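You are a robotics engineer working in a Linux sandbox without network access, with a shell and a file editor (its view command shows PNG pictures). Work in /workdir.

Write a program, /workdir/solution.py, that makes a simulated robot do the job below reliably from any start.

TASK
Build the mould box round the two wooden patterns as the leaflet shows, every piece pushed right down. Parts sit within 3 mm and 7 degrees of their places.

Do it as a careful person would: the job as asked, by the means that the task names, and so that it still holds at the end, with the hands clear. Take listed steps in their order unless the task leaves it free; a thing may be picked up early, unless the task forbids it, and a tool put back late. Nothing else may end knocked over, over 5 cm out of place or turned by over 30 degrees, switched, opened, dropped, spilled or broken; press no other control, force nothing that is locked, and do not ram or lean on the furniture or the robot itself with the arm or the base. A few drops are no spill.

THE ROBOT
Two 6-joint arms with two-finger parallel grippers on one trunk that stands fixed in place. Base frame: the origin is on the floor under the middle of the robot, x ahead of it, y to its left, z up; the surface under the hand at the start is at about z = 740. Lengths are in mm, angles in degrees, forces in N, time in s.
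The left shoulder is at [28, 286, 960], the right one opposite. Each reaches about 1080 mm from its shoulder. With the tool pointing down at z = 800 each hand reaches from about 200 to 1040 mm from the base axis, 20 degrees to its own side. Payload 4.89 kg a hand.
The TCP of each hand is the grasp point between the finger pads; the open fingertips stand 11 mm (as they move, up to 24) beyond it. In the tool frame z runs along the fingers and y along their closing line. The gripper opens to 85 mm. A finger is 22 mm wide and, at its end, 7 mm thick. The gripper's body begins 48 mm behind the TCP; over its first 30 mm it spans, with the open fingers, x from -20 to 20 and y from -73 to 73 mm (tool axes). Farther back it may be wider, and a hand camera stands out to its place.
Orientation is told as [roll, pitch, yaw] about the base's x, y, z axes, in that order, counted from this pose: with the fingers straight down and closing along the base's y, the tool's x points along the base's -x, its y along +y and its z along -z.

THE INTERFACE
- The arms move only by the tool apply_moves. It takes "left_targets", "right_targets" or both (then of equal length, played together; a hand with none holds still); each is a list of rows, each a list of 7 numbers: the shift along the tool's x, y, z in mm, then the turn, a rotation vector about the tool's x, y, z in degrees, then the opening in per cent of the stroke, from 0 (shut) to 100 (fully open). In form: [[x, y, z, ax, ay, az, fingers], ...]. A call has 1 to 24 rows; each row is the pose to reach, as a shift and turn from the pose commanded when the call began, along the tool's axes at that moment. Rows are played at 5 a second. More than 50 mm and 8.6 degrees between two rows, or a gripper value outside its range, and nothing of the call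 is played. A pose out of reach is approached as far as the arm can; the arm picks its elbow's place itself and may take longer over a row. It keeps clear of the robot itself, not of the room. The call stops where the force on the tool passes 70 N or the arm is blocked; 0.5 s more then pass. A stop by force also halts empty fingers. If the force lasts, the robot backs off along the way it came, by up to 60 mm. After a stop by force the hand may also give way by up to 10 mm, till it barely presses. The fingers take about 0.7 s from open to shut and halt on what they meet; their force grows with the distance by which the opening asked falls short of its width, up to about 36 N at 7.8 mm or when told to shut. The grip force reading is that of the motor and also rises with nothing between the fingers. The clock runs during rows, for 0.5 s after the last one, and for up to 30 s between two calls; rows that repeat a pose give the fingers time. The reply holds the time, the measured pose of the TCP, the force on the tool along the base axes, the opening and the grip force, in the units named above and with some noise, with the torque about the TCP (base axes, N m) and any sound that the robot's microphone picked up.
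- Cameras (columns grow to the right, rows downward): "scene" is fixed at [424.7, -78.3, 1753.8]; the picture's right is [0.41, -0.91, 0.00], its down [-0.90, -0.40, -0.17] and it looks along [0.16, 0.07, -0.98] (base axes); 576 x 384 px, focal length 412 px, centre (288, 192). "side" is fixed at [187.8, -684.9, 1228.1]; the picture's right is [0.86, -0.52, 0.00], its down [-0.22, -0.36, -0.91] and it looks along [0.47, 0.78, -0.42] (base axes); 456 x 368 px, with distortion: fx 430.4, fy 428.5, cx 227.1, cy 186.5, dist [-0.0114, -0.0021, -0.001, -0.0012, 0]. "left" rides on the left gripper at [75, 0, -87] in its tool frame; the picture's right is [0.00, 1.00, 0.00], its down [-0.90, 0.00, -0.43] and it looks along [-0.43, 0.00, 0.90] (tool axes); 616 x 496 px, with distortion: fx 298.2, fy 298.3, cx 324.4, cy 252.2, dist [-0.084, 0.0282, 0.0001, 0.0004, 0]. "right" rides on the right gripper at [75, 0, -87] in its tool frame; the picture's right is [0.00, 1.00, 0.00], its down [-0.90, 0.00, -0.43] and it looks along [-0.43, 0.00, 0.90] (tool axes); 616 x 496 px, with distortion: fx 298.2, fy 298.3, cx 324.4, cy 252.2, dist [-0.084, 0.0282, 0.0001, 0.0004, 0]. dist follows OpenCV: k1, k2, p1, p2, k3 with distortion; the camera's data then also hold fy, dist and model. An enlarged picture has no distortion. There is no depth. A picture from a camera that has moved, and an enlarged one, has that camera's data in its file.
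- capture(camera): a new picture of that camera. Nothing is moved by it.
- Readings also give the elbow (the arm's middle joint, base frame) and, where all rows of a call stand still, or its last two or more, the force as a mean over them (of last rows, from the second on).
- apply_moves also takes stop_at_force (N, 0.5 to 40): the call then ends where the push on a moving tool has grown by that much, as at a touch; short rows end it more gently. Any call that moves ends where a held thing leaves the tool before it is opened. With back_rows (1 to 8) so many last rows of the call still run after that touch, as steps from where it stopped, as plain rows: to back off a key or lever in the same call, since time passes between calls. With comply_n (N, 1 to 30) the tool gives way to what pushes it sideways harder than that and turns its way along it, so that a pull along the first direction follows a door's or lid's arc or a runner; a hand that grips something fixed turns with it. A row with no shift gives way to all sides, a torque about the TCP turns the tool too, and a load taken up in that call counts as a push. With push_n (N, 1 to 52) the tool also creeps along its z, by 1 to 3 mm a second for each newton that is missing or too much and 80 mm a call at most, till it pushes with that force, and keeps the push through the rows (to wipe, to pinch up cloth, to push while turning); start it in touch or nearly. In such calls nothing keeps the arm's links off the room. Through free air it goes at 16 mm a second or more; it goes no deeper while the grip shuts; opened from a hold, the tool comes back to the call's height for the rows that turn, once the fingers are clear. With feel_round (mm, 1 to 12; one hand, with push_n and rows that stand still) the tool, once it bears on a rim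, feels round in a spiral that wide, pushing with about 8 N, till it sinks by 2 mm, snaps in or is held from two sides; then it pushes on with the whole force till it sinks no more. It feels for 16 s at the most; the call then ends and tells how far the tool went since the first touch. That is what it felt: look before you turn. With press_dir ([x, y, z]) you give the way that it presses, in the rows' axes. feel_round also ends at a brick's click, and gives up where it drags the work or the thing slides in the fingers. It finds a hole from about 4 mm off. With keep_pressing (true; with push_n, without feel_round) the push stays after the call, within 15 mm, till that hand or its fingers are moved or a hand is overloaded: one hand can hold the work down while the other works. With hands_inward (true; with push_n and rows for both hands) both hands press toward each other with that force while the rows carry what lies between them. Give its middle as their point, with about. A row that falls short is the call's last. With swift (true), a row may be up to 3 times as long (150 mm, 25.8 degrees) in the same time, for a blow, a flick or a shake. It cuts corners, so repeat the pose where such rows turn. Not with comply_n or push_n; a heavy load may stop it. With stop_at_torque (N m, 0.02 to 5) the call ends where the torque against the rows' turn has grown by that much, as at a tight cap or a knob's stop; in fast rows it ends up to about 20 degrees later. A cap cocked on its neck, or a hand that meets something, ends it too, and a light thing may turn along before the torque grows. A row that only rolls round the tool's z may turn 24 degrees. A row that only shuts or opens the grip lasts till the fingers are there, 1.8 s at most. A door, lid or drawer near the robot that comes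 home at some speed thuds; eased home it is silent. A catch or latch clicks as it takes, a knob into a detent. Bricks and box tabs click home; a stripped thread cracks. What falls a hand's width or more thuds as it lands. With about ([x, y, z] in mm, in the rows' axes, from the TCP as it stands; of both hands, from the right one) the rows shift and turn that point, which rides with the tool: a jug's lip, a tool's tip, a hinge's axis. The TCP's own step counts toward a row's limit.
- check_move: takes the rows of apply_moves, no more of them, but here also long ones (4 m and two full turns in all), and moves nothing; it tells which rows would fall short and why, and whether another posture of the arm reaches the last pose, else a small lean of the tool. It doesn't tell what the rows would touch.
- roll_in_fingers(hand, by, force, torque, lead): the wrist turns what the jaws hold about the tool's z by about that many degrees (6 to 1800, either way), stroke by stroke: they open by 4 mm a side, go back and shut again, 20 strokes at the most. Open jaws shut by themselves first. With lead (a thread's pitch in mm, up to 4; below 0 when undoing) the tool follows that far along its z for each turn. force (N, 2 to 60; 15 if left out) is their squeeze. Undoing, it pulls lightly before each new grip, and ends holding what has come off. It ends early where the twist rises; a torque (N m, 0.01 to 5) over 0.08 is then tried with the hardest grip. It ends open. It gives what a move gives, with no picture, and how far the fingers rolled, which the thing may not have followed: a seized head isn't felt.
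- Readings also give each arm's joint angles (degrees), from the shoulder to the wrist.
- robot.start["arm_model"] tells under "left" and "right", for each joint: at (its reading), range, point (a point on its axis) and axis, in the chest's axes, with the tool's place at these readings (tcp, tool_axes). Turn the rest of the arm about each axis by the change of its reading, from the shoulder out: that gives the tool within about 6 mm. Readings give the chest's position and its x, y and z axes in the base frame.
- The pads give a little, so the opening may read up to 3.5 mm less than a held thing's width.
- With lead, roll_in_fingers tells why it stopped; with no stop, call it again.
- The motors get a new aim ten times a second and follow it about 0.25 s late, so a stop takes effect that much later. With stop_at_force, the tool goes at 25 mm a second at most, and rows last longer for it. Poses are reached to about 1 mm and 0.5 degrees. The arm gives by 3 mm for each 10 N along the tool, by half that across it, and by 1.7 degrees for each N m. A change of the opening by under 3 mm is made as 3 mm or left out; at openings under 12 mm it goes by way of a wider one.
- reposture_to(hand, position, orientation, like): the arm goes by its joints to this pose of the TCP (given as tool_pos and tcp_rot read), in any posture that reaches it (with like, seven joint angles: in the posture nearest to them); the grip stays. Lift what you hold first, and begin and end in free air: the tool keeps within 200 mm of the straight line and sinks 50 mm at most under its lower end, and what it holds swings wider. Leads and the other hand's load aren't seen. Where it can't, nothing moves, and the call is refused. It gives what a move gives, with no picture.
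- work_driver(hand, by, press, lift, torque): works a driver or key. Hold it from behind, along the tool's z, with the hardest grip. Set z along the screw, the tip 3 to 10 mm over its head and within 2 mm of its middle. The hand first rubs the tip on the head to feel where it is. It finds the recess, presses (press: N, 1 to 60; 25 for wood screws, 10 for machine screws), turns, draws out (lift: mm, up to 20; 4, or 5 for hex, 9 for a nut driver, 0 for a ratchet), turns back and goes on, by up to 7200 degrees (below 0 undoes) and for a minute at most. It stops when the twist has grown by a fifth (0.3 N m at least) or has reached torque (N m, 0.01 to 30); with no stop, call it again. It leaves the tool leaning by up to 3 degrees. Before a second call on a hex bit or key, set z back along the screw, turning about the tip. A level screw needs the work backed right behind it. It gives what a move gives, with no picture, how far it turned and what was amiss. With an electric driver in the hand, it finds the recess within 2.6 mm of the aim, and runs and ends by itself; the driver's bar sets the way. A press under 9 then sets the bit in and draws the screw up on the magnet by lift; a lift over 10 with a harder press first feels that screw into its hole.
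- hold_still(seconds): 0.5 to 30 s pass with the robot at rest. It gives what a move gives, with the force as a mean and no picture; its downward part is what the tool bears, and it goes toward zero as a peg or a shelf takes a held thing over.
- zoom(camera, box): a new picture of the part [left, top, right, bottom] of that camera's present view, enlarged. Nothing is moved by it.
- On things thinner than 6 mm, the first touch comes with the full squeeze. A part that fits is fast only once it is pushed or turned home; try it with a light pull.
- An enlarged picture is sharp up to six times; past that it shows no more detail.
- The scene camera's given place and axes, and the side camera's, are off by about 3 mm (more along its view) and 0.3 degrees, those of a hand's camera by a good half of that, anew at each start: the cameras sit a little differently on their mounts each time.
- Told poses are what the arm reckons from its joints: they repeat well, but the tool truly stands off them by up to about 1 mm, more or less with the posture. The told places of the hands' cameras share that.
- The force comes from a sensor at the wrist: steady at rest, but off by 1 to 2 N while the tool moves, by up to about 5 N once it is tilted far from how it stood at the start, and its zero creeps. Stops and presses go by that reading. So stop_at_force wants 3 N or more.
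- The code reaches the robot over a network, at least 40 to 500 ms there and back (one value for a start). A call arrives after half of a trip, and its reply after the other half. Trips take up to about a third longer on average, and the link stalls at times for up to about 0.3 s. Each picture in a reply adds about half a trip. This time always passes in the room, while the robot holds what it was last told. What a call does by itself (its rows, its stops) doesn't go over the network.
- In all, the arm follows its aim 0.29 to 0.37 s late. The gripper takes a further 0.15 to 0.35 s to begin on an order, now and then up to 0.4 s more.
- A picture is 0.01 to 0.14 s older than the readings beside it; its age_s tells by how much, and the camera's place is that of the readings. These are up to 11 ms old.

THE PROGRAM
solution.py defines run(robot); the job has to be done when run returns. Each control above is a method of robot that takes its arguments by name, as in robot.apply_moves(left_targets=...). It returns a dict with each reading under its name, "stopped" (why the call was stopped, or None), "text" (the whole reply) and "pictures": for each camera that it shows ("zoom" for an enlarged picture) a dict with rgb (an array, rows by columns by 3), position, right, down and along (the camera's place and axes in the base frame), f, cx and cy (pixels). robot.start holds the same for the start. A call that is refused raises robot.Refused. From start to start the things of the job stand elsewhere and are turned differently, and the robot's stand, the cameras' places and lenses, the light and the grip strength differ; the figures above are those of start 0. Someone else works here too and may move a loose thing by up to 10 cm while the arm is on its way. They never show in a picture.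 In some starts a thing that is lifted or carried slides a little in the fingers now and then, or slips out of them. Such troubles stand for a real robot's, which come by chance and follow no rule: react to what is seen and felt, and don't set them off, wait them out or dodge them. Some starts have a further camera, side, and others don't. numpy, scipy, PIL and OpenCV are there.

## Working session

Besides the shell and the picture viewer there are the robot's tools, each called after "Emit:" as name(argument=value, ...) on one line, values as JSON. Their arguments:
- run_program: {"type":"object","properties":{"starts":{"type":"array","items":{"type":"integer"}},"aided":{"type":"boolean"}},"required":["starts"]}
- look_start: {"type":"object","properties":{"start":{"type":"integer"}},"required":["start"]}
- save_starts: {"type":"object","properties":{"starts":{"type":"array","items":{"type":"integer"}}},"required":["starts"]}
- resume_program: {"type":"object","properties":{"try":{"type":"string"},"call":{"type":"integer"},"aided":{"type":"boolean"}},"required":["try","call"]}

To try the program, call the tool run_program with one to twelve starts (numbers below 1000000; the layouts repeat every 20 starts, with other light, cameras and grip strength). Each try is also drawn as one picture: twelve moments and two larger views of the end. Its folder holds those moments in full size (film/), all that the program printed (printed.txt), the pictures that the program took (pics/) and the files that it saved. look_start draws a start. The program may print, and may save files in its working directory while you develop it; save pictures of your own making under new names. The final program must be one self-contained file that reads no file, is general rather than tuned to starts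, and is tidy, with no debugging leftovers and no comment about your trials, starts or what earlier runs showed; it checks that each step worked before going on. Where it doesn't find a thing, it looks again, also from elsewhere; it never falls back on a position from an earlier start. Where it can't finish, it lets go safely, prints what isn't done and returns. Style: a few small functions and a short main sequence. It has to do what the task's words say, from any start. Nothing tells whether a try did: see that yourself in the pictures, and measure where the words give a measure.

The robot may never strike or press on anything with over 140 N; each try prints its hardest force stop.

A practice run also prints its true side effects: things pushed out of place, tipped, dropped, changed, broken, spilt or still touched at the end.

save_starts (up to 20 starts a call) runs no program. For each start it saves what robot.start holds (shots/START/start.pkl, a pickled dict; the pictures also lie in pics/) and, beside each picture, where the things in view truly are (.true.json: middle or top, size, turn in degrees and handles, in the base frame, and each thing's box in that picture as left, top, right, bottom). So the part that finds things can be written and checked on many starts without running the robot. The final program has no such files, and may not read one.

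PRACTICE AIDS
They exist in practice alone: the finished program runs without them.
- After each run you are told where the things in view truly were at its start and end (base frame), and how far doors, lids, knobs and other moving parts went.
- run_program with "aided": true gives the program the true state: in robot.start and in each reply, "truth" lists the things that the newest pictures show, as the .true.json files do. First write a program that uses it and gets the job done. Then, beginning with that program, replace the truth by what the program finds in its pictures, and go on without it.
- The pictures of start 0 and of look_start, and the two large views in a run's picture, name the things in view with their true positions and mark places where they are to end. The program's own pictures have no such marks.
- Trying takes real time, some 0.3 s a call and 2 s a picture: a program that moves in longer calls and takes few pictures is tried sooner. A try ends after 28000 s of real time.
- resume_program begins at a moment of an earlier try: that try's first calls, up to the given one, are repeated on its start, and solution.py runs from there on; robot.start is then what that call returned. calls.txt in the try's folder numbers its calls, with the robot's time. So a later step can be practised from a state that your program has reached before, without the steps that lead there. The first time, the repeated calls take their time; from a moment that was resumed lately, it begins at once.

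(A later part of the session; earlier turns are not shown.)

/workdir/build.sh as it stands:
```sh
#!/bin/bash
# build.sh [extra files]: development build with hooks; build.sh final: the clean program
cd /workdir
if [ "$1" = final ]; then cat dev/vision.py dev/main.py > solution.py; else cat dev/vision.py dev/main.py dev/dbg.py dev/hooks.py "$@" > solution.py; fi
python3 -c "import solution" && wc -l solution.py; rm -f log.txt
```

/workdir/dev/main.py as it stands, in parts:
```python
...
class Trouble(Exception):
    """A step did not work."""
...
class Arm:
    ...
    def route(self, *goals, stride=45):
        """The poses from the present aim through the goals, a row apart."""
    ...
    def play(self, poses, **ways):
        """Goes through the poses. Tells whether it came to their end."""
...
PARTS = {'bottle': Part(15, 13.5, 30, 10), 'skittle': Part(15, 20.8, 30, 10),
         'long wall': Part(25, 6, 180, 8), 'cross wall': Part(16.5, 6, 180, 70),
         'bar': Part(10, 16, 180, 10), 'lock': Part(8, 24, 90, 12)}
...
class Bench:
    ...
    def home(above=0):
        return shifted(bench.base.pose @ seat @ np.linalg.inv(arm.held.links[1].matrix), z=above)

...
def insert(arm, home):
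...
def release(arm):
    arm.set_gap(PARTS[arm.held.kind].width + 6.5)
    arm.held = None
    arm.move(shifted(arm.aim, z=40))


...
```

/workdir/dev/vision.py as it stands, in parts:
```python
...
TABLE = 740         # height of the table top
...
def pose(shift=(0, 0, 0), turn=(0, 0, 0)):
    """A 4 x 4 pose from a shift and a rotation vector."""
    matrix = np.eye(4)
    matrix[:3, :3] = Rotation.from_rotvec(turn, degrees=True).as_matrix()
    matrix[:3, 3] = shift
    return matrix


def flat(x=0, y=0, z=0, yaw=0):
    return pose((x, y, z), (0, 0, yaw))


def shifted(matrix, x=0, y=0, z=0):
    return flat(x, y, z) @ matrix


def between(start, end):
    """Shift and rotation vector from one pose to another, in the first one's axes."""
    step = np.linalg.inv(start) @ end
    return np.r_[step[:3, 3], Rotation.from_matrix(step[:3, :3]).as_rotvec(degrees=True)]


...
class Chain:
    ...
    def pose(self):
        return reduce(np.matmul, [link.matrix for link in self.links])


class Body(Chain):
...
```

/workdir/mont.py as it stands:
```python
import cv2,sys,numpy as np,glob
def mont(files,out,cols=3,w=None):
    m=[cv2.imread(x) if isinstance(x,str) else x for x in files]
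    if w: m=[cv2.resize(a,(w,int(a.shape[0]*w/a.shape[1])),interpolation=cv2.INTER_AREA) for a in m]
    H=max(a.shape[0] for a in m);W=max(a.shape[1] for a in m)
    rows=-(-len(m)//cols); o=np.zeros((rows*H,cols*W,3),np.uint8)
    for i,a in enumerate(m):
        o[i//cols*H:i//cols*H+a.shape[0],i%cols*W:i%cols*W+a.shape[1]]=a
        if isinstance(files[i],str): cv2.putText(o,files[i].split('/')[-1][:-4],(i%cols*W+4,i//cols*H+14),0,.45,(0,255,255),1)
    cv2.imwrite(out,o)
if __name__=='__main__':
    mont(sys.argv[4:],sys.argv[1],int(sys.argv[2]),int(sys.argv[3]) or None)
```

```bash
cd /workdir; cat dev/main.py; cat dev/dbg.py; cat dev/hooks.py; cat dev/load.py
```

```text
# ---------------------------------------------------------------- the robot

DOWN = pose(turn=(0, 180, 0))       # the tool with its fingers straight down


class Trouble(Exception):
    """A step did not work."""


def tool_pose(values):
    """The tool's pose from its position, roll, pitch and yaw."""
    return pose(values[:3], Rotation.from_euler('xyz', values[3:], degrees=True).as_rotvec(degrees=True)) @ DOWN


class Camera:
    def __init__(self, robot, name):
        picture = robot.start['pictures'][name]
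        self.robot, self.name, self.error = robot, name, Link(np.eye(4))
        self.whole = View(picture, table=table_colour(picture))

    def look(self, point=None, width=None):
        """A view so wide about a point, or else of all that the camera sees."""
        middle = half = self.whole.size / 2
        if width:
            depth = transform(np.linalg.inv(self.whole.pose), point)[2]
            half = half * np.clip(width / depth * self.whole.f / self.whole.size[0], 1 / 6, 1)
            middle = self.whole.project(point).clip(half, self.whole.size - half)
        reply = self.robot.zoom(camera=self.name, box=np.r_[middle - half, middle + half].tolist())
        return View(reply['pictures']['zoom'], self.error, table=self.whole.table)


class Arm:
    def __init__(self, robot, side):
        self.robot, self.side, self.sign = robot, side, 1 if side == 'left' else -1
        self.tool, self.camera = Link(None), Camera(robot, side)
        self.note(robot.start)
        self.camera.whole.links = [self.tool, Link(np.linalg.inv(self.tool.matrix) @ self.camera.whole.pose)]
        self.aim, self.opening, self.held = self.tool.matrix, 100, None

    def note(self, reply):
        position, angles, force, self.gap = (
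            reply[f'{self.side}_{name}'] for name in ('tool_pos', 'tcp_rot', 'wrist_force', 'finger_gap'))
        self.tool.matrix, self.force = tool_pose(np.r_[position, angles]), np.array(force)

    def hand(self, tool=None, gap=None):
        return Body('hand', self.tool if tool is None else tool, shape=gripper_shape(round(gap or self.gap)))

    def twist(self, tool):
        """The tool's yaw from the middle of the wrist's range."""
        return (np.degrees(np.arctan2(-tool[1, 0], -tool[0, 0])) + 25 * self.sign + 180) % 360 - 180

    def route(self, *goals, stride=45):
        """The poses from the present aim through the goals, a row apart."""
        stops = [np.r_[tool[:3, 3], Rotation.from_matrix((tool @ DOWN)[:3, :3]).as_euler('xyz', degrees=True)[:2],
                       self.twist(tool) - 25 * self.sign] for tool in (self.aim, *goals)]
        poses = []
        for a, b in zip(stops, stops[1:]):
            count = int(max(np.linalg.norm(b[:3] - a[:3]) / stride, np.linalg.norm(b[3:] - a[3:]) / 7)) + 1
            poses += [tool_pose(values) for values in np.linspace(a, b, count + 1)[1:]]
        return poses

    def rows(self, poses):
        return {f'{self.side}_targets': [[*between(self.aim, tool).tolist(), self.opening] for tool in poses]}

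    def reaches(self, *goals):
        poses = self.route(*goals, stride=200)
        return 'every row is in reach' in self.robot.check_move(**self.rows(poses[::-len(poses) // 24][::-1]))['text']

    def play(self, poses, **ways):
        """Goes through the poses. Tells whether it came to their end."""
        for first in range(0, len(poses), 24):
            reply = self.robot.apply_moves(**self.rows(poses[first:first + 24]), **ways)
            self.note(reply)
            self.aim = poses[first:first + 24][-1]
            if reply['stopped'] or np.linalg.norm(between(self.aim, self.tool.matrix)) > 2:
                self.aim = self.tool.matrix
            if reply['stopped']:
                return False
        return True

    def move(self, *goals, **ways):
        """Goes through free air to the last goal."""
        for poses in (goals, goals[-1:]):
            if not self.play(self.route(*poses) + [goals[-1]], **ways):
                raise Trouble(f'the {self.side} hand was stopped on its way')
            if np.linalg.norm(between(goals[-1], self.tool.matrix)) < 2:
                return
        raise Trouble(f'the {self.side} hand fell short')

    def set_gap(self, gap):
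        self.opening = min(100, gap / 0.85)
        self.play([self.aim] * 2)


# ---------------------------------------------------------------- the job

# How far the fingertips reach down over a part, its width between them, the turn after which it
# is the same again, and how far it goes down into its seat.
Part = namedtuple('Part', 'grip width turn lead')
PARTS = {'bottle': Part(15, 13.5, 30, 10), 'skittle': Part(15, 20.8, 30, 10),
         'long wall': Part(25, 6, 180, 8), 'cross wall': Part(16.5, 6, 180, 70),
         'bar': Part(10, 16, 180, 10), 'lock': Part(8, 24, 90, 12)}

# The leaflet's steps: each part with its seat in the base's frame.
STEPS = [('bottle', flat(-30, 0, 26, 90)), ('skittle', flat(30, 0, 26, 90)),
         *[('long wall', flat(0, y, 18)) for y in (33, -33)],
         *[('cross wall', flat(x, 0, 26, 90)) for x in (0, -60, 60)],
         ('bar', flat(0, 0, 86)),
         *[('lock', flat(x, y, 84, 90)) for x, y in grid((-60, 60), (33, -33))]]

# How far a hand's camera, a seated part and a held part may be off in shift and turn, and how a held part may slide.
CAMERA_SLACK, SEAT_SLACK = (1, 1, 1, 0.2, 0.2, 0.2), (0.3, 0.3, 0.3, 0.3, 0.1, 0.2)
HOLD_SLACK = (20, 0.4, 20, 0.3, 20, 0.3)
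SLIDES = [pose((0, 0, z), (0, pitch, 0)) for pitch, z in product((0, 8, -8, 16, -16), (0, -7, -14, -21, 7))]

CARRY, HIGH = TABLE + 210, TABLE + 380      # heights of the TCP that clear the box, and the leaflet


def grasp(kind):
    """The tool's pose in the frame of a part that it holds."""
    return flat(z=SHAPES[kind].size[2] - PARTS[kind].grip + TIP) @ DOWN


def raised(tool, height):
    return shifted(tool, z=max(0, height - tool[2, 3]))


class Bench:
    """The robot, and what it knows of the things on the table."""

    def __init__(self, robot):
        self.arms = [Arm(robot, 'left'), Arm(robot, 'right')]
        self.scene = Camera(robot, 'scene')
        self.leaflet, self.base, self.placed = None, None, []

    @property
    def fixtures(self):
        return [body for body in (self.leaflet, self.base, *self.placed) if body]

    @property
    def known(self):
        return self.fixtures + [body for arm in self.arms for body in (arm.hand(), arm.held) if body]


def travel(bench, arm, goal):
    """Takes a hand to a pose, over the things on the table and, if need be, over the leaflet."""
    low = arm.route(raised(arm.aim, CARRY), raised(goal, CARRY))
    bodies = [arm.hand(tool) for tool in low] + [Body(arm.held.kind, tool, arm.held.links[1]) for tool in low if arm.held]
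    height = CARRY if bench.leaflet and clearance(bench.leaflet, bodies) > 20 else HIGH
    arm.move(raised(arm.aim, height), raised(goal, height), goal)


def park(bench):
    for arm in bench.arms:
        goal = flat(450, 600 * arm.sign, TABLE + 310) @ DOWN
        arm.opening = 100
        if np.linalg.norm(between(arm.aim, goal)) > 5:
            travel(bench, arm, goal)


def look_down(bench, place, height):
    """Brings a hand's camera over a place. Gives that arm, or None if neither reaches there."""
    arms = sorted(bench.arms, key=lambda arm: -arm.sign * place[1])
    for arm, yaw in product(arms, (0, 45, -45, 90, -90)):
        goal = flat(*place[:2], height, yaw) @ flat(x=-20) @ DOWN
        if (not bench.leaflet or clearance(arm.hand(goal), [bench.leaflet]) > 10) and arm.reaches(goal):
            travel(bench, arm, goal)
            return arm
    return None


def overviews(bench):
    """Yields views of the table: the scene camera's, then the hands' from several places."""
    park(bench)
    yield bench.scene.look()
    for place in grid((450, 700), (300, -300, 0)):
        park(bench)
        arm = look_down(bench, place, HIGH)
        if arm:
            yield arm.camera.look()


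def find_fixture(bench, kind):
    for view in overviews(bench):
        for body in find(view, kind, bench.known):
            if support(view, body, bench.known) > 0.7:
                return body
    raise Trouble(f'the {kind} was not found')


def find_clear(view, kind, known, least):
    return next((body for body in islice(find(view, kind, known), 3) if support(view, body, known) > least), None)


def locate(bench, kind):
    """Finds a loose part and makes sure of it from close by. Gives the arm over it, the part and the view."""
    for overview in overviews(bench):
        for rough in list(islice(find(overview, kind, bench.known), 3)):
            park(bench)
            arm = look_down(bench, rough.pose[:3, 3], CARRY)
            if arm:
                view = arm.camera.look(rough.pose[:3, 3], 330)
                part = find_clear(view, kind, bench.known, 0.65)
                if part:
                    return arm, part, view
    raise Trouble(f'no {kind} was found')


def neighbours(bench, view, part):
    """What else a view shows near a part."""
    found = [part]
    for kind in ('long wall', 'long wall', 'cross wall', 'lock', 'lock', 'long rack', 'cross rack'):
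        body = find_clear(view, kind, bench.known + found, 0.6)
        found += [body] if body else []
    return found[1:]


def pick(bench, kind):
    """Takes a loose part of this kind and lifts it. Gives the arm that holds it."""
    arm, part, view = locate(bench, kind)
    gap, others = PARTS[kind].width + 16, bench.fixtures + neighbours(bench, view, part)
    grips = [part.pose @ flat(yaw=yaw) @ grasp(kind) for yaw in range(0, 360, PARTS[kind].turn)]
    grips.sort(key=lambda tool: abs(arm.twist(tool)) / 50 - min(clearance(arm.hand(tool, gap), others), 8))
    grip = next((tool for tool in grips if abs(arm.twist(tool)) < 140 and arm.reaches(raised(tool, CARRY), tool)), None)
    if grip is None:
        raise Trouble(f'the {kind} is out of reach')
    arm.opening = gap / 0.85
    travel(bench, arm, shifted(grip, z=PARTS[kind].grip + 30))
    part = Body(kind, grip @ np.linalg.inv(grasp(kind)))
    view = arm.camera.look(part.corners.mean(0), SHAPES[kind].size[0] + 120)
    if settle([view], part, NEARBY, ON_TABLE, (3, 2, 1.5, 1, 0.7), bench.known + others) < 0.6:
        raise Trouble(f'the {kind} is no longer there')
    grip = part.pose @ grasp(kind)
    arm.move(shifted(grip, z=PARTS[kind].grip + 5))
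    arm.move(grip, stop_at_force=6)
    arm.set_gap(0)
    arm.held = Body(kind, arm.tool, np.linalg.inv(grasp(kind)))
    check_hold(arm)
    arm.move(shifted(arm.aim, z=20), stop_at_force=25)
    arm.move(raised(arm.aim, CARRY))
    check_hold(arm)
    return arm


def check_hold(arm):
    if abs(arm.gap - PARTS[arm.held.kind].width) > 3:
        raise Trouble(f'the {arm.held.kind} is not in the fingers')


def post_watcher(bench, watcher, point):
    """Sets a hand's camera to watch a point from its own side, askew to the box's walls."""
    turn = np.degrees(np.arctan2(*bench.base.pose[1::-1, 0]))
    yaws = sorted(-watcher.sign * np.arange(25, 100, 5), key=lambda yaw: abs((yaw - turn) % 90 - 45) + abs(abs(yaw) - 75) / 4)
    for yaw in yaws:
        goal = flat(*point, yaw) @ pose(turn=(0, -20, 0)) @ flat(-170, 0, 300) @ DOWN
        if clearance(watcher.hand(goal), [bench.leaflet]) > 20 and watcher.reaches(goal):
            return travel(bench, watcher, goal)
    raise Trouble('there is no place to watch from')


def track_base(bench, view):
    """Sets the base where a view shows it, also if it was moved."""
    link, last = bench.base.links[0], bench.base.pose
    for body in chain([Body('base', last)], find(view, 'base', [bench.leaflet])):
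        link.matrix = body.pose @ flat(yaw=180 * (body.pose[:3, 0] @ last[:3, 0] < 0))
        if settle([view], bench.base, NEARBY, ON_TABLE, (6, 4, 3, 2, 1), bench.known) > 0.65:
            return
    link.matrix = last
    raise Trouble('the base is not to be seen')


def measure(bench, arm, watcher, seat):
    """Measures the box and the held part together, in the pictures of both hands."""
    ends = transform(bench.base.pose, seat[:3, 3]), arm.held.corners.mean(0)
    views = [hand.camera.look(np.mean(ends, axis=0), 220 + 1.3 * (ends[1] - ends[0])[2]) for hand in (arm, watcher)]
    track_base(bench, views[1])
    free = {bench.base.links[0]: ON_TABLE, **{view.links[1]: CAMERA_SLACK for view in views},
            **{body.links[1]: SEAT_SLACK for body in bench.placed}}
    fit(views, [bench.base, *bench.placed], free, (5, 4, 3, 2, 1), bench.known)
    if settle(views, arm.held, SLIDES, HOLD_SLACK, (5, 4, 3, 2, 1), bench.known) < 0.6:
        raise Trouble(f'the {arm.held.kind} is not to be seen in the fingers')
    fit(views, [bench.base, *bench.placed, arm.held], {**free, arm.held.links[1]: HOLD_SLACK}, (1.5, 1, 0.7, 0.5), bench.known)
    return views


def place(bench, arm, seat):
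    """Brings the held part over its seat, and pushes it home."""
    kind, watcher = arm.held.kind, next(other for other in bench.arms if other is not arm)
    seat = min((seat, seat @ flat(yaw=180)), key=lambda way: abs(arm.twist(bench.base.pose @ way @ DOWN)))

    def home(above=0):
        return shifted(bench.base.pose @ seat @ np.linalg.inv(arm.held.links[1].matrix), z=above)

    travel(bench, arm, raised(home(PARTS[kind].lead + 40), CARRY))
    post_watcher(bench, watcher, transform(bench.base.pose, seat[:3, 3]) + (0, 0, 20))
    check_hold(arm)
    measure(bench, arm, watcher, seat)
    arm.move(raised(home(PARTS[kind].lead + 40), arm.aim[2, 3]), home(PARTS[kind].lead + 40))
    arm.play(arm.route(home(PARTS[kind].lead + 4)), stop_at_force=6)
    check_hold(arm)
    measure(bench, arm, watcher, seat)
    insert(arm, home())
    release(arm)
    bench.placed.append(Body(kind, bench.base.links[0], seat))


def insert(arm, home):
    lead = PARTS[arm.held.kind].lead
    for attempt in range(12):
        arm.move(shifted(home, z=lead + 3))
        arm.play(arm.route(shifted(home, z=-3), stride=4), stop_at_force=10)
        if arm.tool.matrix[2, 3] - home[2, 3] < 1.5:
            return
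    raise Trouble(f'the {arm.held.kind} does not go in')


def release(arm):
    arm.set_gap(PARTS[arm.held.kind].width + 6.5)
    arm.held = None
    arm.move(shifted(arm.aim, z=40))


def run(robot):
    bench = Bench(robot)
    bench.leaflet = find_fixture(bench, 'leaflet')
    base = find_fixture(bench, 'base')
    bench.base = Body('base', base.pose @ flat(yaw=180 * (base.pose[1, 0] > 0)))
    for kind, seat in STEPS:
        place(bench, pick(bench, kind), seat)
    park(bench)
def overlay(view, bodies, blockers=(), k=1):
    m=cv2.resize(cv2.cvtColor(np.clip(255*((view.image-2).clip(0)/255)**.75,0,255).astype('u1'),cv2.COLOR_RGB2BGR),None,fx=k,fy=k,interpolation=cv2.INTER_CUBIC)
    for b in bodies:
        p,a=outline(view,b,[*bodies,*blockers])
        if not len(p): continue
        off,noise,found=edge_offsets(view,p,a,1.0); ok=found&(abs(off)<3*noise)
        for (u,v),g in zip(view.project(p),ok):
            cv2.circle(m,(int(((u+.5)*k-.5)*16),int(((v+.5)*k-.5)*16)),14,(0,255,0) if g else (0,0,255),-1,cv2.LINE_AA,4)
    return m


# ================= development hooks (not part of the final program)
import time as _time, pickle as _pickle, traceback as _tb
_LOG = open('log.txt', 'w'); _N = [0]; _T0 = _time.time(); _CALLS = [0]
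np.set_printoptions(precision=2, suppress=True, linewidth=200)
def log(*a):
    print(f'[{_CALLS[0]} {_time.time()-_T0:.0f}s]', *a, file=_LOG, flush=True)
def xyzr(m):
    return np.r_[m[:3, 3], Rotation.from_matrix(m[:3, :3]).as_euler('xyz', degrees=True)]
def shot(tag, views, bodies, blockers=()):
    _N[0] += 1
    cv2.imwrite(f'dbg_{_N[0]:03d}_{tag.replace(" ","")}.jpg', np.hstack([overlay(v, bodies, blockers) for v in views]))
    return _N[0]
class _Spy:
    def __init__(s, r): s.r = r; s.start = r.start; s.Refused = r.Refused; s.last = None
    def __getattr__(s, name):
        f = getattr(s.r, name)
        def call(**k):
            _CALLS[0] += 1; r = f(**k); s.last = r
            if name == 'apply_moves':
                h = 'left' if 'left_targets' in k else 'right'
                ex = {a: b for a, b in k.items() if 'targets' not in a}
                odd = {a: b for a, b in r.items() if a not in s.start and a not in ('pictures',) and 'mean force' not in a and 'allow a turn' not in a}
                log('   ', h[0], len(k[h + '_targets']), ex or '', r[h + '_tool_pos'], r[h + '_tcp_rot'], 'F', r[h + '_wrist_force'], 'T', r[h + '_ft_torque'], 'gap', r[h + '_finger_gap'], (r['stopped'] or '')[:70], {a: b for a, b in odd.items() if 'stopped' not in a} or '')
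            elif name == 'check_move' and 'every row' not in r['text']: log('    check', r['text'][:200])
            return r
        return call
def _wrap(name, after=None, before=None):
    f = globals()[name]
    def g(*a, **k):
        if before: before(*a, **k)
        try: r = f(*a, **k)
        except Trouble as t:
            if getattr(t, 'seen', 0) == 0: log('TROUBLE in', name, t); t.seen = 1
            raise
        if after: after(r, *a, **k)
        return r
    globals()[name] = g
_find = find
def find(view, kind, known):
    for b in _find(view, kind, known):
        s = support(view, b, known); n = shot('find_' + kind, [view], [b], known) if kind == _KIND[0] or kind in ('base', 'leaflet') else ''
        log('  found', kind, xyzr(b.pose)[[0, 1, 2, 5]], f'support {s:.2f}', n); yield b
_KIND = ['']
def _b_pick(bench, kind, *a): _KIND[0] = kind; log('=== PICK', kind)
_wrap('pick', before=_b_pick)
_wrap('place', before=lambda bench, arm, seat, *a: log('=== PLACE', arm.held.kind, arm.side, seat[:3, 3]))
def _a_measure(r, bench, arm, watcher, seat, *a):
    bl = [arm.hand(), watcher.hand()]; B = [bench.base, *bench.placed, arm.held]
    log('  measure', shot('measure_' + arm.held.kind, r, B, bl), 'base', xyzr(bench.base.pose), 'hold', between(np.linalg.inv(grasp(arm.held.kind)), arm.held.links[1].matrix),
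        'part-seat', between(bench.base.pose @ seat, arm.held.pose), 'cams', *[xyzr(v.links[1].matrix) for v in r],
        'support', np.array([support(v, b, B + bl) for v in r for b in (bench.base, arm.held)]))
_wrap('measure', after=_a_measure)
#_wrap('track_base', after=lambda r, bench, view: log('  track', shot('track', [view], bench.fixtures, bench.known), xyzr(bench.base.pose), support(view, bench.base, bench.known)))
_wrap('insert', before=lambda arm, home, *a: log('  insert home', xyzr(home @ DOWN)))
_run = run
def run(robot):
    try: _run(_Spy(robot))
    except Exception: log(_tb.format_exc()); print(_tb.format_exc()[-600:])
    log('end')
import json,sys,pickle; sys.path.insert(0,'/workdir')
exec(open('/workdir/dev/vision.py').read()+open('/workdir/dev/main.py').read()+open('/workdir/dev/dbg.py').read())
from mont import mont
np.set_printoptions(precision=2,suppress=True,linewidth=200)
def pic(path):
    d=json.load(open(path+'.json')); d['rgb']=cv2.cvtColor(cv2.imread(path+'.png'),cv2.COLOR_BGR2RGB); return d
```

```bash
cd /workdir; cat runs/013_start0/log.txt | cut -c1-260 | tail -70; ls runs/013_start0; cat mont.py
```

```text
[40 42s]     l 2  [569.7, 216.4, 831.4] [0.0, 0.1, -30.4] F [-0.3, 0.0, 0.2] T [-0.04, -0.07, -0.01] gap 37.2  
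[41 42s]     l 2 {'stop_at_force': 6} [569.7, 216.5, 811.1] [0.0, 0.1, -30.4] F [-0.5, 0.1, 0.4] T [-0.04, -0.07, 0.0] gap 37.2  
[42 43s]     l 2  [569.7, 216.5, 811.2] [0.0, 0.1, -30.4] F [-0.4, -0.1, 0.1] T [-0.01, -0.04, 0.0] gap 20.8  
[43 45s]     l 2 {'stop_at_force': 25} [570.0, 216.2, 831.4] [0.0, 0.1, -30.4] F [-0.5, 0.0, -0.6] T [0.0, -0.08, -0.02] gap 20.8  
[44 46s]     l 4  [569.6, 216.5, 950.4] [0.0, 0.1, -30.4] F [-0.4, -0.3, -0.4] T [0.02, -0.06, -0.04] gap 20.8  
[44 46s] === PLACE skittle left [30.  0. 26.]
[45 48s]     l 9  [643.3, -3.3, 949.8] [0.0, 0.3, 6.1] F [-0.3, 0.0, 0.3] T [-0.01, -0.07, -0.01] gap 20.8  
[47 51s]     r 12  [474.5, -203.6, 1010.6] [0.1, -20.0, 50.1] F [0.5, 0.3, -0.2] T [-0.03, 0.1, -0.03] gap 85.2  
[49 52s]   measure 10 base [640.19  26.15 740.24  -0.06  -0.04 -83.75] hold [ 0.78 -0.14 -1.34  0.28 -0.31 -0.03] part-seat [  0.16   0.16 113.2    0.32  -0.07  -0.17] cams [-0.75 -0.1  -0.6   0.01 -0.15 -0.09] [ 0.93  0.53  1.42 -0.11  0.13 -0.15] support [0.
[50 54s]     l 4  [643.5, -3.1, 886.3] [-0.3, 0.4, 6.1] F [-0.4, 0.2, -0.4] T [-0.06, -0.05, 0.0] gap 20.8  
[51 56s]     l 1 {'stop_at_force': 6} [643.6, -3.3, 850.2] [-0.3, 0.4, 6.1] F [-0.5, 0.0, -0.2] T [-0.04, -0.08, -0.02] gap 20.8  
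[53 57s]   measure 11 base [640.31  26.24 740.4   -0.05  -0.03 -83.82] hold [ 0.76 -0.12 -1.22  0.29 -0.55 -0.01] part-seat [ 0.33 -0.23 13.57  0.02 -0.2  -0.09] cams [-1.05 -0.61 -0.63 -0.07 -0.14 -0.01] [ 0.74  0.87  1.75 -0.1   0.16 -0.1 ] support [1.   0.9
[53 57s]   insert home [643.47  -3.07 836.63  -0.32   0.6    6.19]
[54 58s]     l 2  [643.7, -3.3, 849.3] [-0.3, 0.4, 6.1] F [-0.5, -0.1, -0.1] T [-0.03, -0.07, -0.02] gap 20.8  
[55 60s]     l 5 {'stop_at_force': 10} [643.8, -3.6, 837.3] [-0.3, 0.3, 6.1] F [-3.1, 0.5, 7.8] T [0.11, -0.09, 0.0] gap 20.8  
[56 62s]     l 2  [643.8, -3.6, 837.3] [-0.3, 0.4, 6.1] F [-0.5, -0.4, -0.2] T [0.03, -0.08, -0.01] gap 27.5  
[57 62s]     l 2  [643.7, -3.1, 873.3] [-0.1, 0.8, 6.1] F [-0.8, 0.0, -0.9] T [-0.03, -0.11, -0.04] gap 27.5  
[58 63s]     l 2  [644.1, -3.7, 877.5] [-0.4, 0.2, 6.1] F [-0.8, -0.1, 0.0] T [-0.01, -0.1, -0.04] gap 27.5  
[58 63s] === PICK long wall
[59 65s]     l 19  [449.1, 600.1, 1048.5] [-0.2, -0.3, 0.4] F [-0.7, 0.0, 0.0] T [-0.04, -0.11, -0.02] gap 84.8  
[60 66s]     r 12  [449.9, -600.4, 1050.0] [-0.1, 0.1, 0.2] F [0.0, 0.5, -0.7] T [-0.09, -0.03, 0.01] gap 85.2  
[61 67s]   found long wall [698.6  291.98 746.41 119.58] support 0.92 12
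[61 68s]   found long wall [448.67 124.18 746.89  24.53] support 0.69 13
[61 68s]   found long wall [183.36 240.58 745.67  90.04] support 0.57 14
[63 70s]     l 12  [678.4, 292.2, 949.3] [-0.2, -0.1, -0.1] F [0.0, -0.6, -0.1] T [0.07, -0.02, -0.03] gap 84.8  
[64 71s]   found long wall [702.83 290.08 746.36 119.61] support 0.89 15
[64 71s]   found long wall [661.1  266.3  746.52 119.6 ] support 0.88 16
[66 74s]     l 13  [702.2, 290.4, 878.1] [0.1, -0.3, -60.2] F [0.1, -0.4, 0.2] T [0.04, 0.01, -0.02] gap 22.5  
[68 75s]     l 2  [702.4, 290.4, 853.2] [0.1, -0.3, -60.2] F [-0.7, -0.1, 0.2] T [-0.02, -0.11, 0.0] gap 22.5  
[69 75s]     l 2 {'stop_at_force': 6} [702.4, 290.3, 823.5] [0.1, -0.3, -60.2] F [-0.6, -0.5, 0.1] T [0.05, -0.09, 0.01] gap 22.5  
[70 77s]     l 2  [702.4, 290.4, 823.6] [0.1, -0.3, -60.2] F [0.0, -0.4, 0.3] T [0.08, -0.09, 0.02] gap 6.0  
[71 79s]     l 2 {'stop_at_force': 25} [702.0, 290.6, 843.3] [0.1, -0.3, -60.2] F [-0.3, 0.0, -0.8] T [-0.04, -0.04, -0.02] gap 6.0  
[72 80s]     l 4  [702.0, 290.7, 949.8] [0.0, -0.3, -60.2] F [-0.2, -1.0, -1.0] T [0.1, -0.05, 0.01] gap 6.0  
[72 80s] === PLACE long wall left [ 0. 33. 18.]
[73 83s]     l 9  [672.7, 29.8, 950.3] [0.0, -0.1, -83.6] F [-0.7, 0.3, -0.8] T [-0.09, -0.12, 0.0] gap 6.0  
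[75 86s]     r 13  [504.2, -170.9, 1002.1] [0.0, -20.1, 49.9] F [1.1, 0.5, -0.4] T [-0.01, 0.15, -0.02] gap 85.2  
[77 88s]   measure 17 base [640.45  25.3  740.47   0.    -0.06 -83.81] hold [ 0.57  0.03  0.38 -0.09  0.44  0.14] part-seat [ -0.16  -0.41 115.22  -0.1    0.4    0.34] cams [-0.42  1.15  0.49  0.03 -0.18 -0.09] [ 0.76  0.42  1.   -0.06  0.04 -0.12] support [0.
[78 89s]     l 4  [673.0, 30.4, 883.4] [0.1, -0.5, -84.1] F [-0.6, 0.3, -0.5] T [-0.09, -0.09, 0.0] gap 6.0  
[79 91s]     l 1 {'stop_at_force': 6} [673.4, 30.3, 847.6] [0.1, -0.5, -84.1] F [-0.7, -0.5, -0.1] T [0.06, -0.11, -0.01] gap 6.0  
[81 93s]   measure 18 base [640.56  25.17 740.59   0.02  -0.11 -83.88] hold [ 1.3  -0.05 -0.36  0.04  0.41  0.08] part-seat [ 0.43  0.29 11.65  0.12  0.02 -0.14] cams [-0.27  1.32  0.22  0.17 -0.26 -0.11] [ 0.51  0.32  1.54 -0.07  0.08 -0.06] support [1.   1. 
[81 93s]   insert home [673.23  30.72 835.95  -0.02  -0.52 -83.96]
[82 94s]     l 2  [673.4, 30.3, 847.4] [0.1, -0.5, -84.1] F [-0.8, -0.5, 0.0] T [0.05, -0.12, 0.0] gap 6.0  
[83 96s]     l 4 {'stop_at_force': 10} [673.5, 31.0, 837.8] [0.1, -0.7, -84.0] F [-2.8, 1.6, 8.6] T [-0.05, 0.05, 0.03] gap 6.0  
[84 98s]     l 2  [672.9, 31.0, 840.2] [0.0, -0.5, -83.9] F [1.0, -0.2, -5.4] T [0.09, -0.05, -0.03] gap 6.0  
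[85 99s]     l 2  [673.3, 29.9, 849.1] [-0.1, -0.6, -83.9] F [0.0, -0.3, -1.1] T [0.03, -0.01, -0.02] gap 6.0  
[85 99s] TROUBLE in insert the left hand fell short
[85 99s] Traceback (most recent call last):
  File "solution.py", line 832, in run
    try: _run(_Spy(robot))
         ~~~~^^^^^^^^^^^^^
  File "solution.py", line 763, in run
    place(bench, pick(bench, kind), seat)
    ~~~~~^^^^^^^^^^^^^^^^^^^^^^^^^^^^^^^^
  File "solution.py", line 806, in g
    try: r = f(*a, **k)
             ~^^^^^^^^^
  File "solution.py", line 736, in place
    insert(arm, home())
    ~~~~~~^^^^^^^^^^^^^
  File "solution.py", line 806, in g
    try: r = f(*a, **k)
             ~^^^^^^^^^
  File "solution.py", line 744, in insert
    arm.move(shifted(home, z=lead + 3))
    ~~~~~~~~^^^^^^^^^^^^^^^^^^^^^^^^^^^
  File "solution.py", line 522, in move
    raise Trouble(f'the {self.side} hand fell short')
<run_path>.Trouble: the left hand fell short

[85 99s] end
calls.txt
dbg_001_find_leaflet.jpg
dbg_002_find_base.jpg
dbg_003_find_bottle.jpg
dbg_004_find_bottle.jpg
dbg_005_measure_bottle.jpg
dbg_006_measure_bottle.jpg
dbg_007_find_skittle.jpg
dbg_008_find_skittle.jpg
dbg_009_find_skittle.jpg
dbg_010_measure_skittle.jpg
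dbg_011_measure_skittle.jpg
dbg_012_find_longwall.jpg
dbg_013_find_longwall.jpg
dbg_014_find_longwall.jpg
dbg_015_find_longwall.jpg
dbg_016_find_longwall.jpg
dbg_017_measure_longwall.jpg
dbg_018_measure_longwall.jpg
film
film.png
log.txt
pics
printed.txt
solution.py
import cv2,sys,numpy as np,glob
def mont(files,out,cols=3,w=None):
    m=[cv2.imread(x) if isinstance(x,str) else x for x in files]
    if w: m=[cv2.resize(a,(w,int(a.shape[0]*w/a.shape[1])),interpolation=cv2.INTER_AREA) for a in m]
    H=max(a.shape[0] for a in m);W=max(a.shape[1] for a in m)
    rows=-(-len(m)//cols); o=np.zeros((rows*H,cols*W,3),np.uint8)
    for i,a in enumerate(m):
        o[i//cols*H:i//cols*H+a.shape[0],i%cols*W:i%cols*W+a.shape[1]]=a
        if isinstance(files[i],str): cv2.putText(o,files[i].split('/')[-1][:-4],(i%cols*W+4,i//cols*H+14),0,.45,(0,255,255),1)
    cv2.imwrite(out,o)
if __name__=='__main__':
    mont(sys.argv[4:],sys.argv[1],int(sys.argv[2]),int(sys.argv[3]) or None)
```

View /workdir/start0/pics/000_side.png

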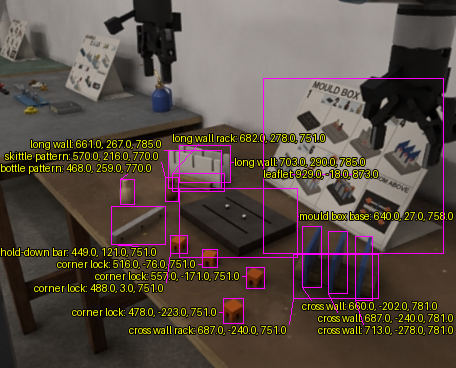

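```bash
cd /workdir; grep -rh "commanded pose" runs/*/printed.txt runs/*/log.txt runs/*/calls.txt 2>/dev/null | cut -c1-700 | sort | uniq | head -8; echo; grep -h "stop_at_force': 10" runs/01*/log.txt | cut -c1-300; head -30 runs/013_start0/calls.txt | cut -c1-200
```

```text
11 [0, 0, 22, 0, 0, 0] {'stop_at_force': 5} | 40.3 stopped in row 8 (left hand): the force on the tool changed by as much as was asked; the commanded pose now lies on the row's line, as far along as the tool got [640.5, 26.5, 790.0] [0.1, 0.2, 0.1] [-0.1, -0.3, 0.8] [-0.01, -0.02, 0.0]
21 [0, 0, 21, 0, 0, 0] {'stop_at_force': 20} | 47.6 stopped in row 14 (left hand): the force on the tool changed by as much as was asked; the commanded pose now lies on the row's line, as far along as the tool got [640.3, 26.4, 789.8] [0.1, 0.1, 0.1] [0.1, -0.5, 0.9] [0.06, 0.03, 0.01]
[30 35s]     l 5 {'stop_at_force': 10} [637.3, 56.0, 835.5] [0.5, -0.3, 6.5] F [-0.2, -0.5, 1.3] T [0.03, -0.06, 0.0] gap 13.5 stopped in row 5 (left hand): the force on the tool changed by as much as was asked; the commanded pose now li {'stopped in row 5 (left hand)': "the force on the tool changed by as much as was asked; the commanded pose now lies on the row's line, as far along as the tool got"}
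[85 109s]     l 4 {'stop_at_force': 6} [675.5, 28.1, 860.4] [-0.1, -0.4, -83.6] F [-0.6, 0.0, 0.8] T [-0.01, -0.05, 0.02] gap 6.0 stopped in row 4 (left hand): the force on the tool changed by as much as was asked; the commanded pose now li {'stopped in row 4 (left hand)': "the force on the tool changed by as much as was asked; the commanded pose now lies on the row's line, as far along as the tool got"}

[30 35s]     l 5 {'stop_at_force': 10} [637.3, 56.0, 835.5] [0.5, -0.3, 6.5] F [-0.2, -0.5, 1.3] T [0.03, -0.06, 0.0] gap 13.5 stopped in row 5 (left hand): the force on the tool changed by as much as was asked; the commanded pose now li {'stopped in row 5 (left hand)': "the force on the tool change
[61 75s]     l 5 {'stop_at_force': 10} [643.9, -3.4, 835.2] [0.3, 0.7, 6.1] F [-2.2, 0.5, 8.0] T [0.05, -0.08, -0.01] gap 20.5  
[27 30s]     l 5 {'stop_at_force': 10} [637.4, 56.0, 835.0] [0.2, -0.3, 6.2] F [-1.3, 0.5, 7.4] T [0.05, 0.04, 0.01] gap 13.5  
[55 60s]     l 5 {'stop_at_force': 10} [643.8, -3.6, 837.3] [-0.3, 0.3, 6.1] F [-3.1, 0.5, 7.8] T [0.11, -0.09, 0.0] gap 20.8  
[83 96s]     l 4 {'stop_at_force': 10} [673.5, 31.0, 837.8] [0.1, -0.7, -84.0] F [-2.8, 1.6, 8.6] T [-0.05, 0.05, 0.03] gap 6.0  
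[27 34s]     l 5 {'stop_at_force': 10} [572.5, 20.4, 831.0] [0.0, -0.7, -85.1] F [-1.0, 0.1, 5.9] T [-0.02, 0.06, 0.03] gap 13.2  
[56 65s]     l 5 {'stop_at_force': 10} [513.5, 15.8, 832.5] [-0.8, -0.4, -85.2] F [-0.2, 0.3, 0.4] T [-0.05, 0.01, 0.03] gap 20.8 stopped in row 5 (left hand): the force on the tool changed by as much 
[84 106s]     l 4 {'stop_at_force': 10} [545.5, -14.8, 836.5] [-0.3, 0.1, 4.9] F [4.5, 0.0, -3.3] T [-0.11, -0.14, 0.05] gap 5.9 stopped in row 4 (left hand): the force on the tool changed by as much 
[87 111s]     l 4 {'stop_at_force': 10} [546.0, -14.9, 835.8] [-0.3, 0.9, 5.3] F [2.5, -1.1, 0.4] T [-0.06, 0.22, -0.04] gap 5.9 stopped in row 4 (left hand): the force on the tool changed by as much 
[89 115s]     l 4 {'stop_at_force': 10} [545.5, -15.0, 836.2] [-0.2, 0.1, 5.2] F [4.5, -0.9, -0.6] T [-0.12, 0.28, -0.02] gap 5.9 stopped in row 4 (left hand): the force on the tool changed by as much 
[91 120s]     l 4 {'stop_at_force': 10} [545.1, -14.9, 836.3] [-0.3, -0.2, 5.2] F [2.3, 0.0, -0.3] T [-0.08, 0.16, 0.01] gap 5.9 stopped in row 4 (left hand): the force on the tool changed by as much 
[93 124s]     l 4 {'stop_at_force': 10} [544.8, -15.2, 835.7] [-0.1, 0.2, 5.1] F [0.0, -0.5, 0.0] T [-0.01, -0.2, -0.01] gap 5.9 stopped in row 4 (left hand): the force on the tool changed by as much 
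[95 129s]     l 4 {'stop_at_force': 10} [544.9, -14.9, 835.8] [-0.3, 0.1, 5.1] F [0.5, -0.3, -0.9] T [-0.07, -0.05, 0.04] gap 5.9 stopped in row 4 (left hand): the force on the tool changed by as much 
[97 134s]     l 4 {'stop_at_force': 10} [545.7, -14.9, 835.6] [-0.3, 0.0, 5.1] F [0.8, -0.1, 0.3] T [-0.08, 0.31, 0.0] gap 5.9 stopped in row 4 (left hand): the force on the tool changed by as much 
[99 138s]     l 4 {'stop_at_force': 10} [544.6, -15.0, 835.8] [-0.3, 0.0, 5.1] F [0.0, 0.0, -0.2] T [-0.07, -0.13, 0.02] gap 5.9 stopped in row 4 (left hand): the force on the tool changed by as much 
1 3.8 s apply_moves
2 7.5 s apply_moves
3 7.6 s zoom
4 8.0 s zoom
5 8.9 s zoom
6 9.2 s check_move
7 12.1 s apply_moves
8 12.2 s zoom
9 13.1 s check_move
10 16.4 s apply_moves
11 16.6 s zoom
12 17.8 s apply_moves
13 19.6 s apply_moves
14 21.1 s apply_moves
15 22.9 s apply_moves
16 24.4 s apply_moves
17 27.0 s apply_moves
18 27.1 s check_move
19 30.7 s apply_moves
20 30.8 s zoom
21 31.0 s zoom
22 33.5 s apply_moves
23 35.7 s apply_moves
24 35.9 s zoom
25 36.1 s zoom
26 37.5 s apply_moves
27 39.3 s apply_moves
28 41.2 s apply_moves
29 42.4 s apply_moves
30 43.5 s apply_moves
```

```bash
cd /workdir; python3 - <<'E'
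import re
s=open('dev/main.py').read()
s=s.replace("""            if reply['stopped'] or np.linalg.norm(between(self.aim, self.tool.matrix)) > 2:
                self.aim = self.tool.matrix
            if reply['stopped']:
                return False
""","""            if reply['stopped']:
                self.aim = self.tool.matrix
                return False
""")
s=s.replace("""            if np.linalg.norm(between(goals[-1], self.tool.matrix)) < 2:
                return
        raise""","""            if np.linalg.norm(between(goals[-1], self.tool.matrix)) < 2:
                return
            self.aim = self.tool.matrix
        raise""")
a=s.index("def insert(arm, home):"); b=s.index("def release(arm):")
s=s[:a]+'''def insert(arm, home):
    lead = PARTS[arm.held.kind].lead

    def height():
        return arm.tool.matrix[2, 3] - home[2, 3]

    for above in (3, 2, 1.5):
        arm.aim = arm.tool.matrix
        arm.play([shifted(home, z=lead + above)])
        if np.linalg.norm((arm.held.pose - home @ arm.held.links[1].matrix)[:2, 3]) < 0.2:
            break
    arm.play(arm.route(shifted(arm.aim, z=-9), stride=2), stop_at_force=10)
    if height() > lead - 2.5:
        arm.play([arm.aim], push_n=20, feel_round=3)
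        arm.aim = arm.tool.matrix
    arm.play(arm.route(shifted(arm.aim, z=-height() - 14), stride=4), stop_at_force=28)
    if height() > 1.5:
        raise Trouble(f'the {arm.held.kind} does not go in')


'''+s[b:]
s=s.replace("""    bench.base = Body('base', base.pose @ flat(yaw=180 * (base.pose[1, 0] > 0)))""","""    bench.base = Body('base', upright(base.pose @ flat(yaw=180 * (base.pose[1, 0] > 0)), TABLE))""")
open('dev/main.py','w').write(s)
s=open('dev/vision.py').read()
s=s.replace("""def between(start, end):""","""def heading(matrix):
    return np.degrees(np.arctan2(matrix[1, 0], matrix[0, 0]))


def upright(matrix, z):
    return flat(*matrix[:2, 3], z, heading(matrix))


def between(start, end):""")
open('dev/vision.py','w').write(s)
s=open('dev/hooks.py').read()
s=s.replace("(r['stopped'] or '')[:70], {a: b for a, b in odd.items() if 'stopped' not in a} or '')","'STOP ' + r['stopped'].replace('the force on the tool changed by as much as was asked', 'force').split(';')[0][11:] if r['stopped'] else '', {a: b for a, b in odd.items() if 'stopped' not in a} or '')")
open('dev/hooks.py','w').write(s)
E
./build.sh
```

```text
852 solution.py
```

Emit:
run_program(starts=[0])

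```text
start 0: the program ran to its end; ended at 273 s after 176 calls; force stops 0; side effects: mb cross1 is still touched; picture: runs/014_start0/film.png
truly, at the start (base frame, mm): mould box base middle [640.0, 27.0, 758.0], turned -84.0 degrees; bottle pattern middle [468.0, 259.0, 770.0], turned -3.0 degrees; skittle pattern middle [570.0, 216.0, 770.0], turned -24.0 degrees; long wall middle [661.0, 267.0, 785.0], turned -60.0 degrees; long wall middle [703.0, 290.0, 785.0], turned -60.0 degrees; cross wall middle [660.0, -202.0, 781.0], turned 35.0 degrees; cross wall middle [687.0, -240.0, 781.0], turned 35.0 degrees; cross wall middle [713.0, -278.0, 781.0], turned 35.0 degrees; hold-down bar middle [449.0, 121.0, 751.0], turned 25.0 degrees; corner lock middle [516.0, -76.0, 751.0], turned 41.0 degrees; corner lock middle [557.0, -171.0, 751.0], turned 24.0 degrees; corner lock middle [488.0, 3.0, 751.0], turned -56.0 degrees; corner lock middle [478.0, -223.0, 751.0], turned -82.0 degrees; cross wall rack middle [687.0, -240.0, 751.0], turned -55.0 degrees; long wall rack middle [682.0, 278.0, 751.0], turned -60.0 degrees; leaflet middle [929.0, -18.0, 873.0], turned -91.0 degrees
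truly, at the end (base frame, mm): mould box base middle [640.0, 27.0, 758.0], turned -84.0 degrees; bottle pattern middle [637.0, 56.0, 796.0], turned 28.0 degrees; skittle pattern middle [644.0, -3.0, 796.0], turned 21.0 degrees; long wall middle [608.0, 23.0, 797.0], turned -84.0 degrees; long wall middle [674.0, 30.0, 797.0], turned -84.0 degrees; cross wall middle [660.0, -202.0, 781.0], turned 35.0 degrees; cross wall middle [634.0, 86.0, 910.0], turned 6.0 degrees; cross wall middle [641.0, 27.0, 801.0], turned 6.0 degrees; hold-down bar middle [449.0, 121.0, 751.0], turned 25.0 degrees; corner lock middle [516.0, -76.0, 751.0], turned 41.0 degrees; corner lock middle [557.0, -171.0, 751.0], turned 24.0 degrees; corner lock middle [488.0, 3.0, 751.0], turned -56.0 degrees; corner lock middle [478.0, -223.0, 751.0], turned -82.0 degrees; long wall rack middle [681.0, 278.0, 751.0], turned -61.0 degrees; leaflet middle [929.0, -18.0, 873.0], turned -91.0 degrees; cross wall rack middle [687.0, -240.0, 751.0], turned -55.0 degrees
(bench, kind), seat)
    ~~~~~^^^^^^^^^^^^^^^^^^^^^^^^^^^^^^^^
  File "solution.py", line 824, in g
    try: r = f(*a, **k)
             ~^^^^^^^^^
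  File "solution.py", line 739, in place
    measure(bench, arm, watcher, seat)
    ~~~~~~~^^^^^^^^^^^^^^^^^^^^^^^^^^^
  File "solution.py", line 824, in g
    try: r = f(*a, **k)
             ~^^^^^^^^^
  File "solution.py", line 718, in measure
    track_base(bench, views[1])
    ~~~~~~~~~~^^^^^^^^^^^^^^^^^
  File "solution.py", line 711, in track_base
    raise Trouble('the base is not to be seen')
<run_path>.Trouble: the base is not to be seen
```

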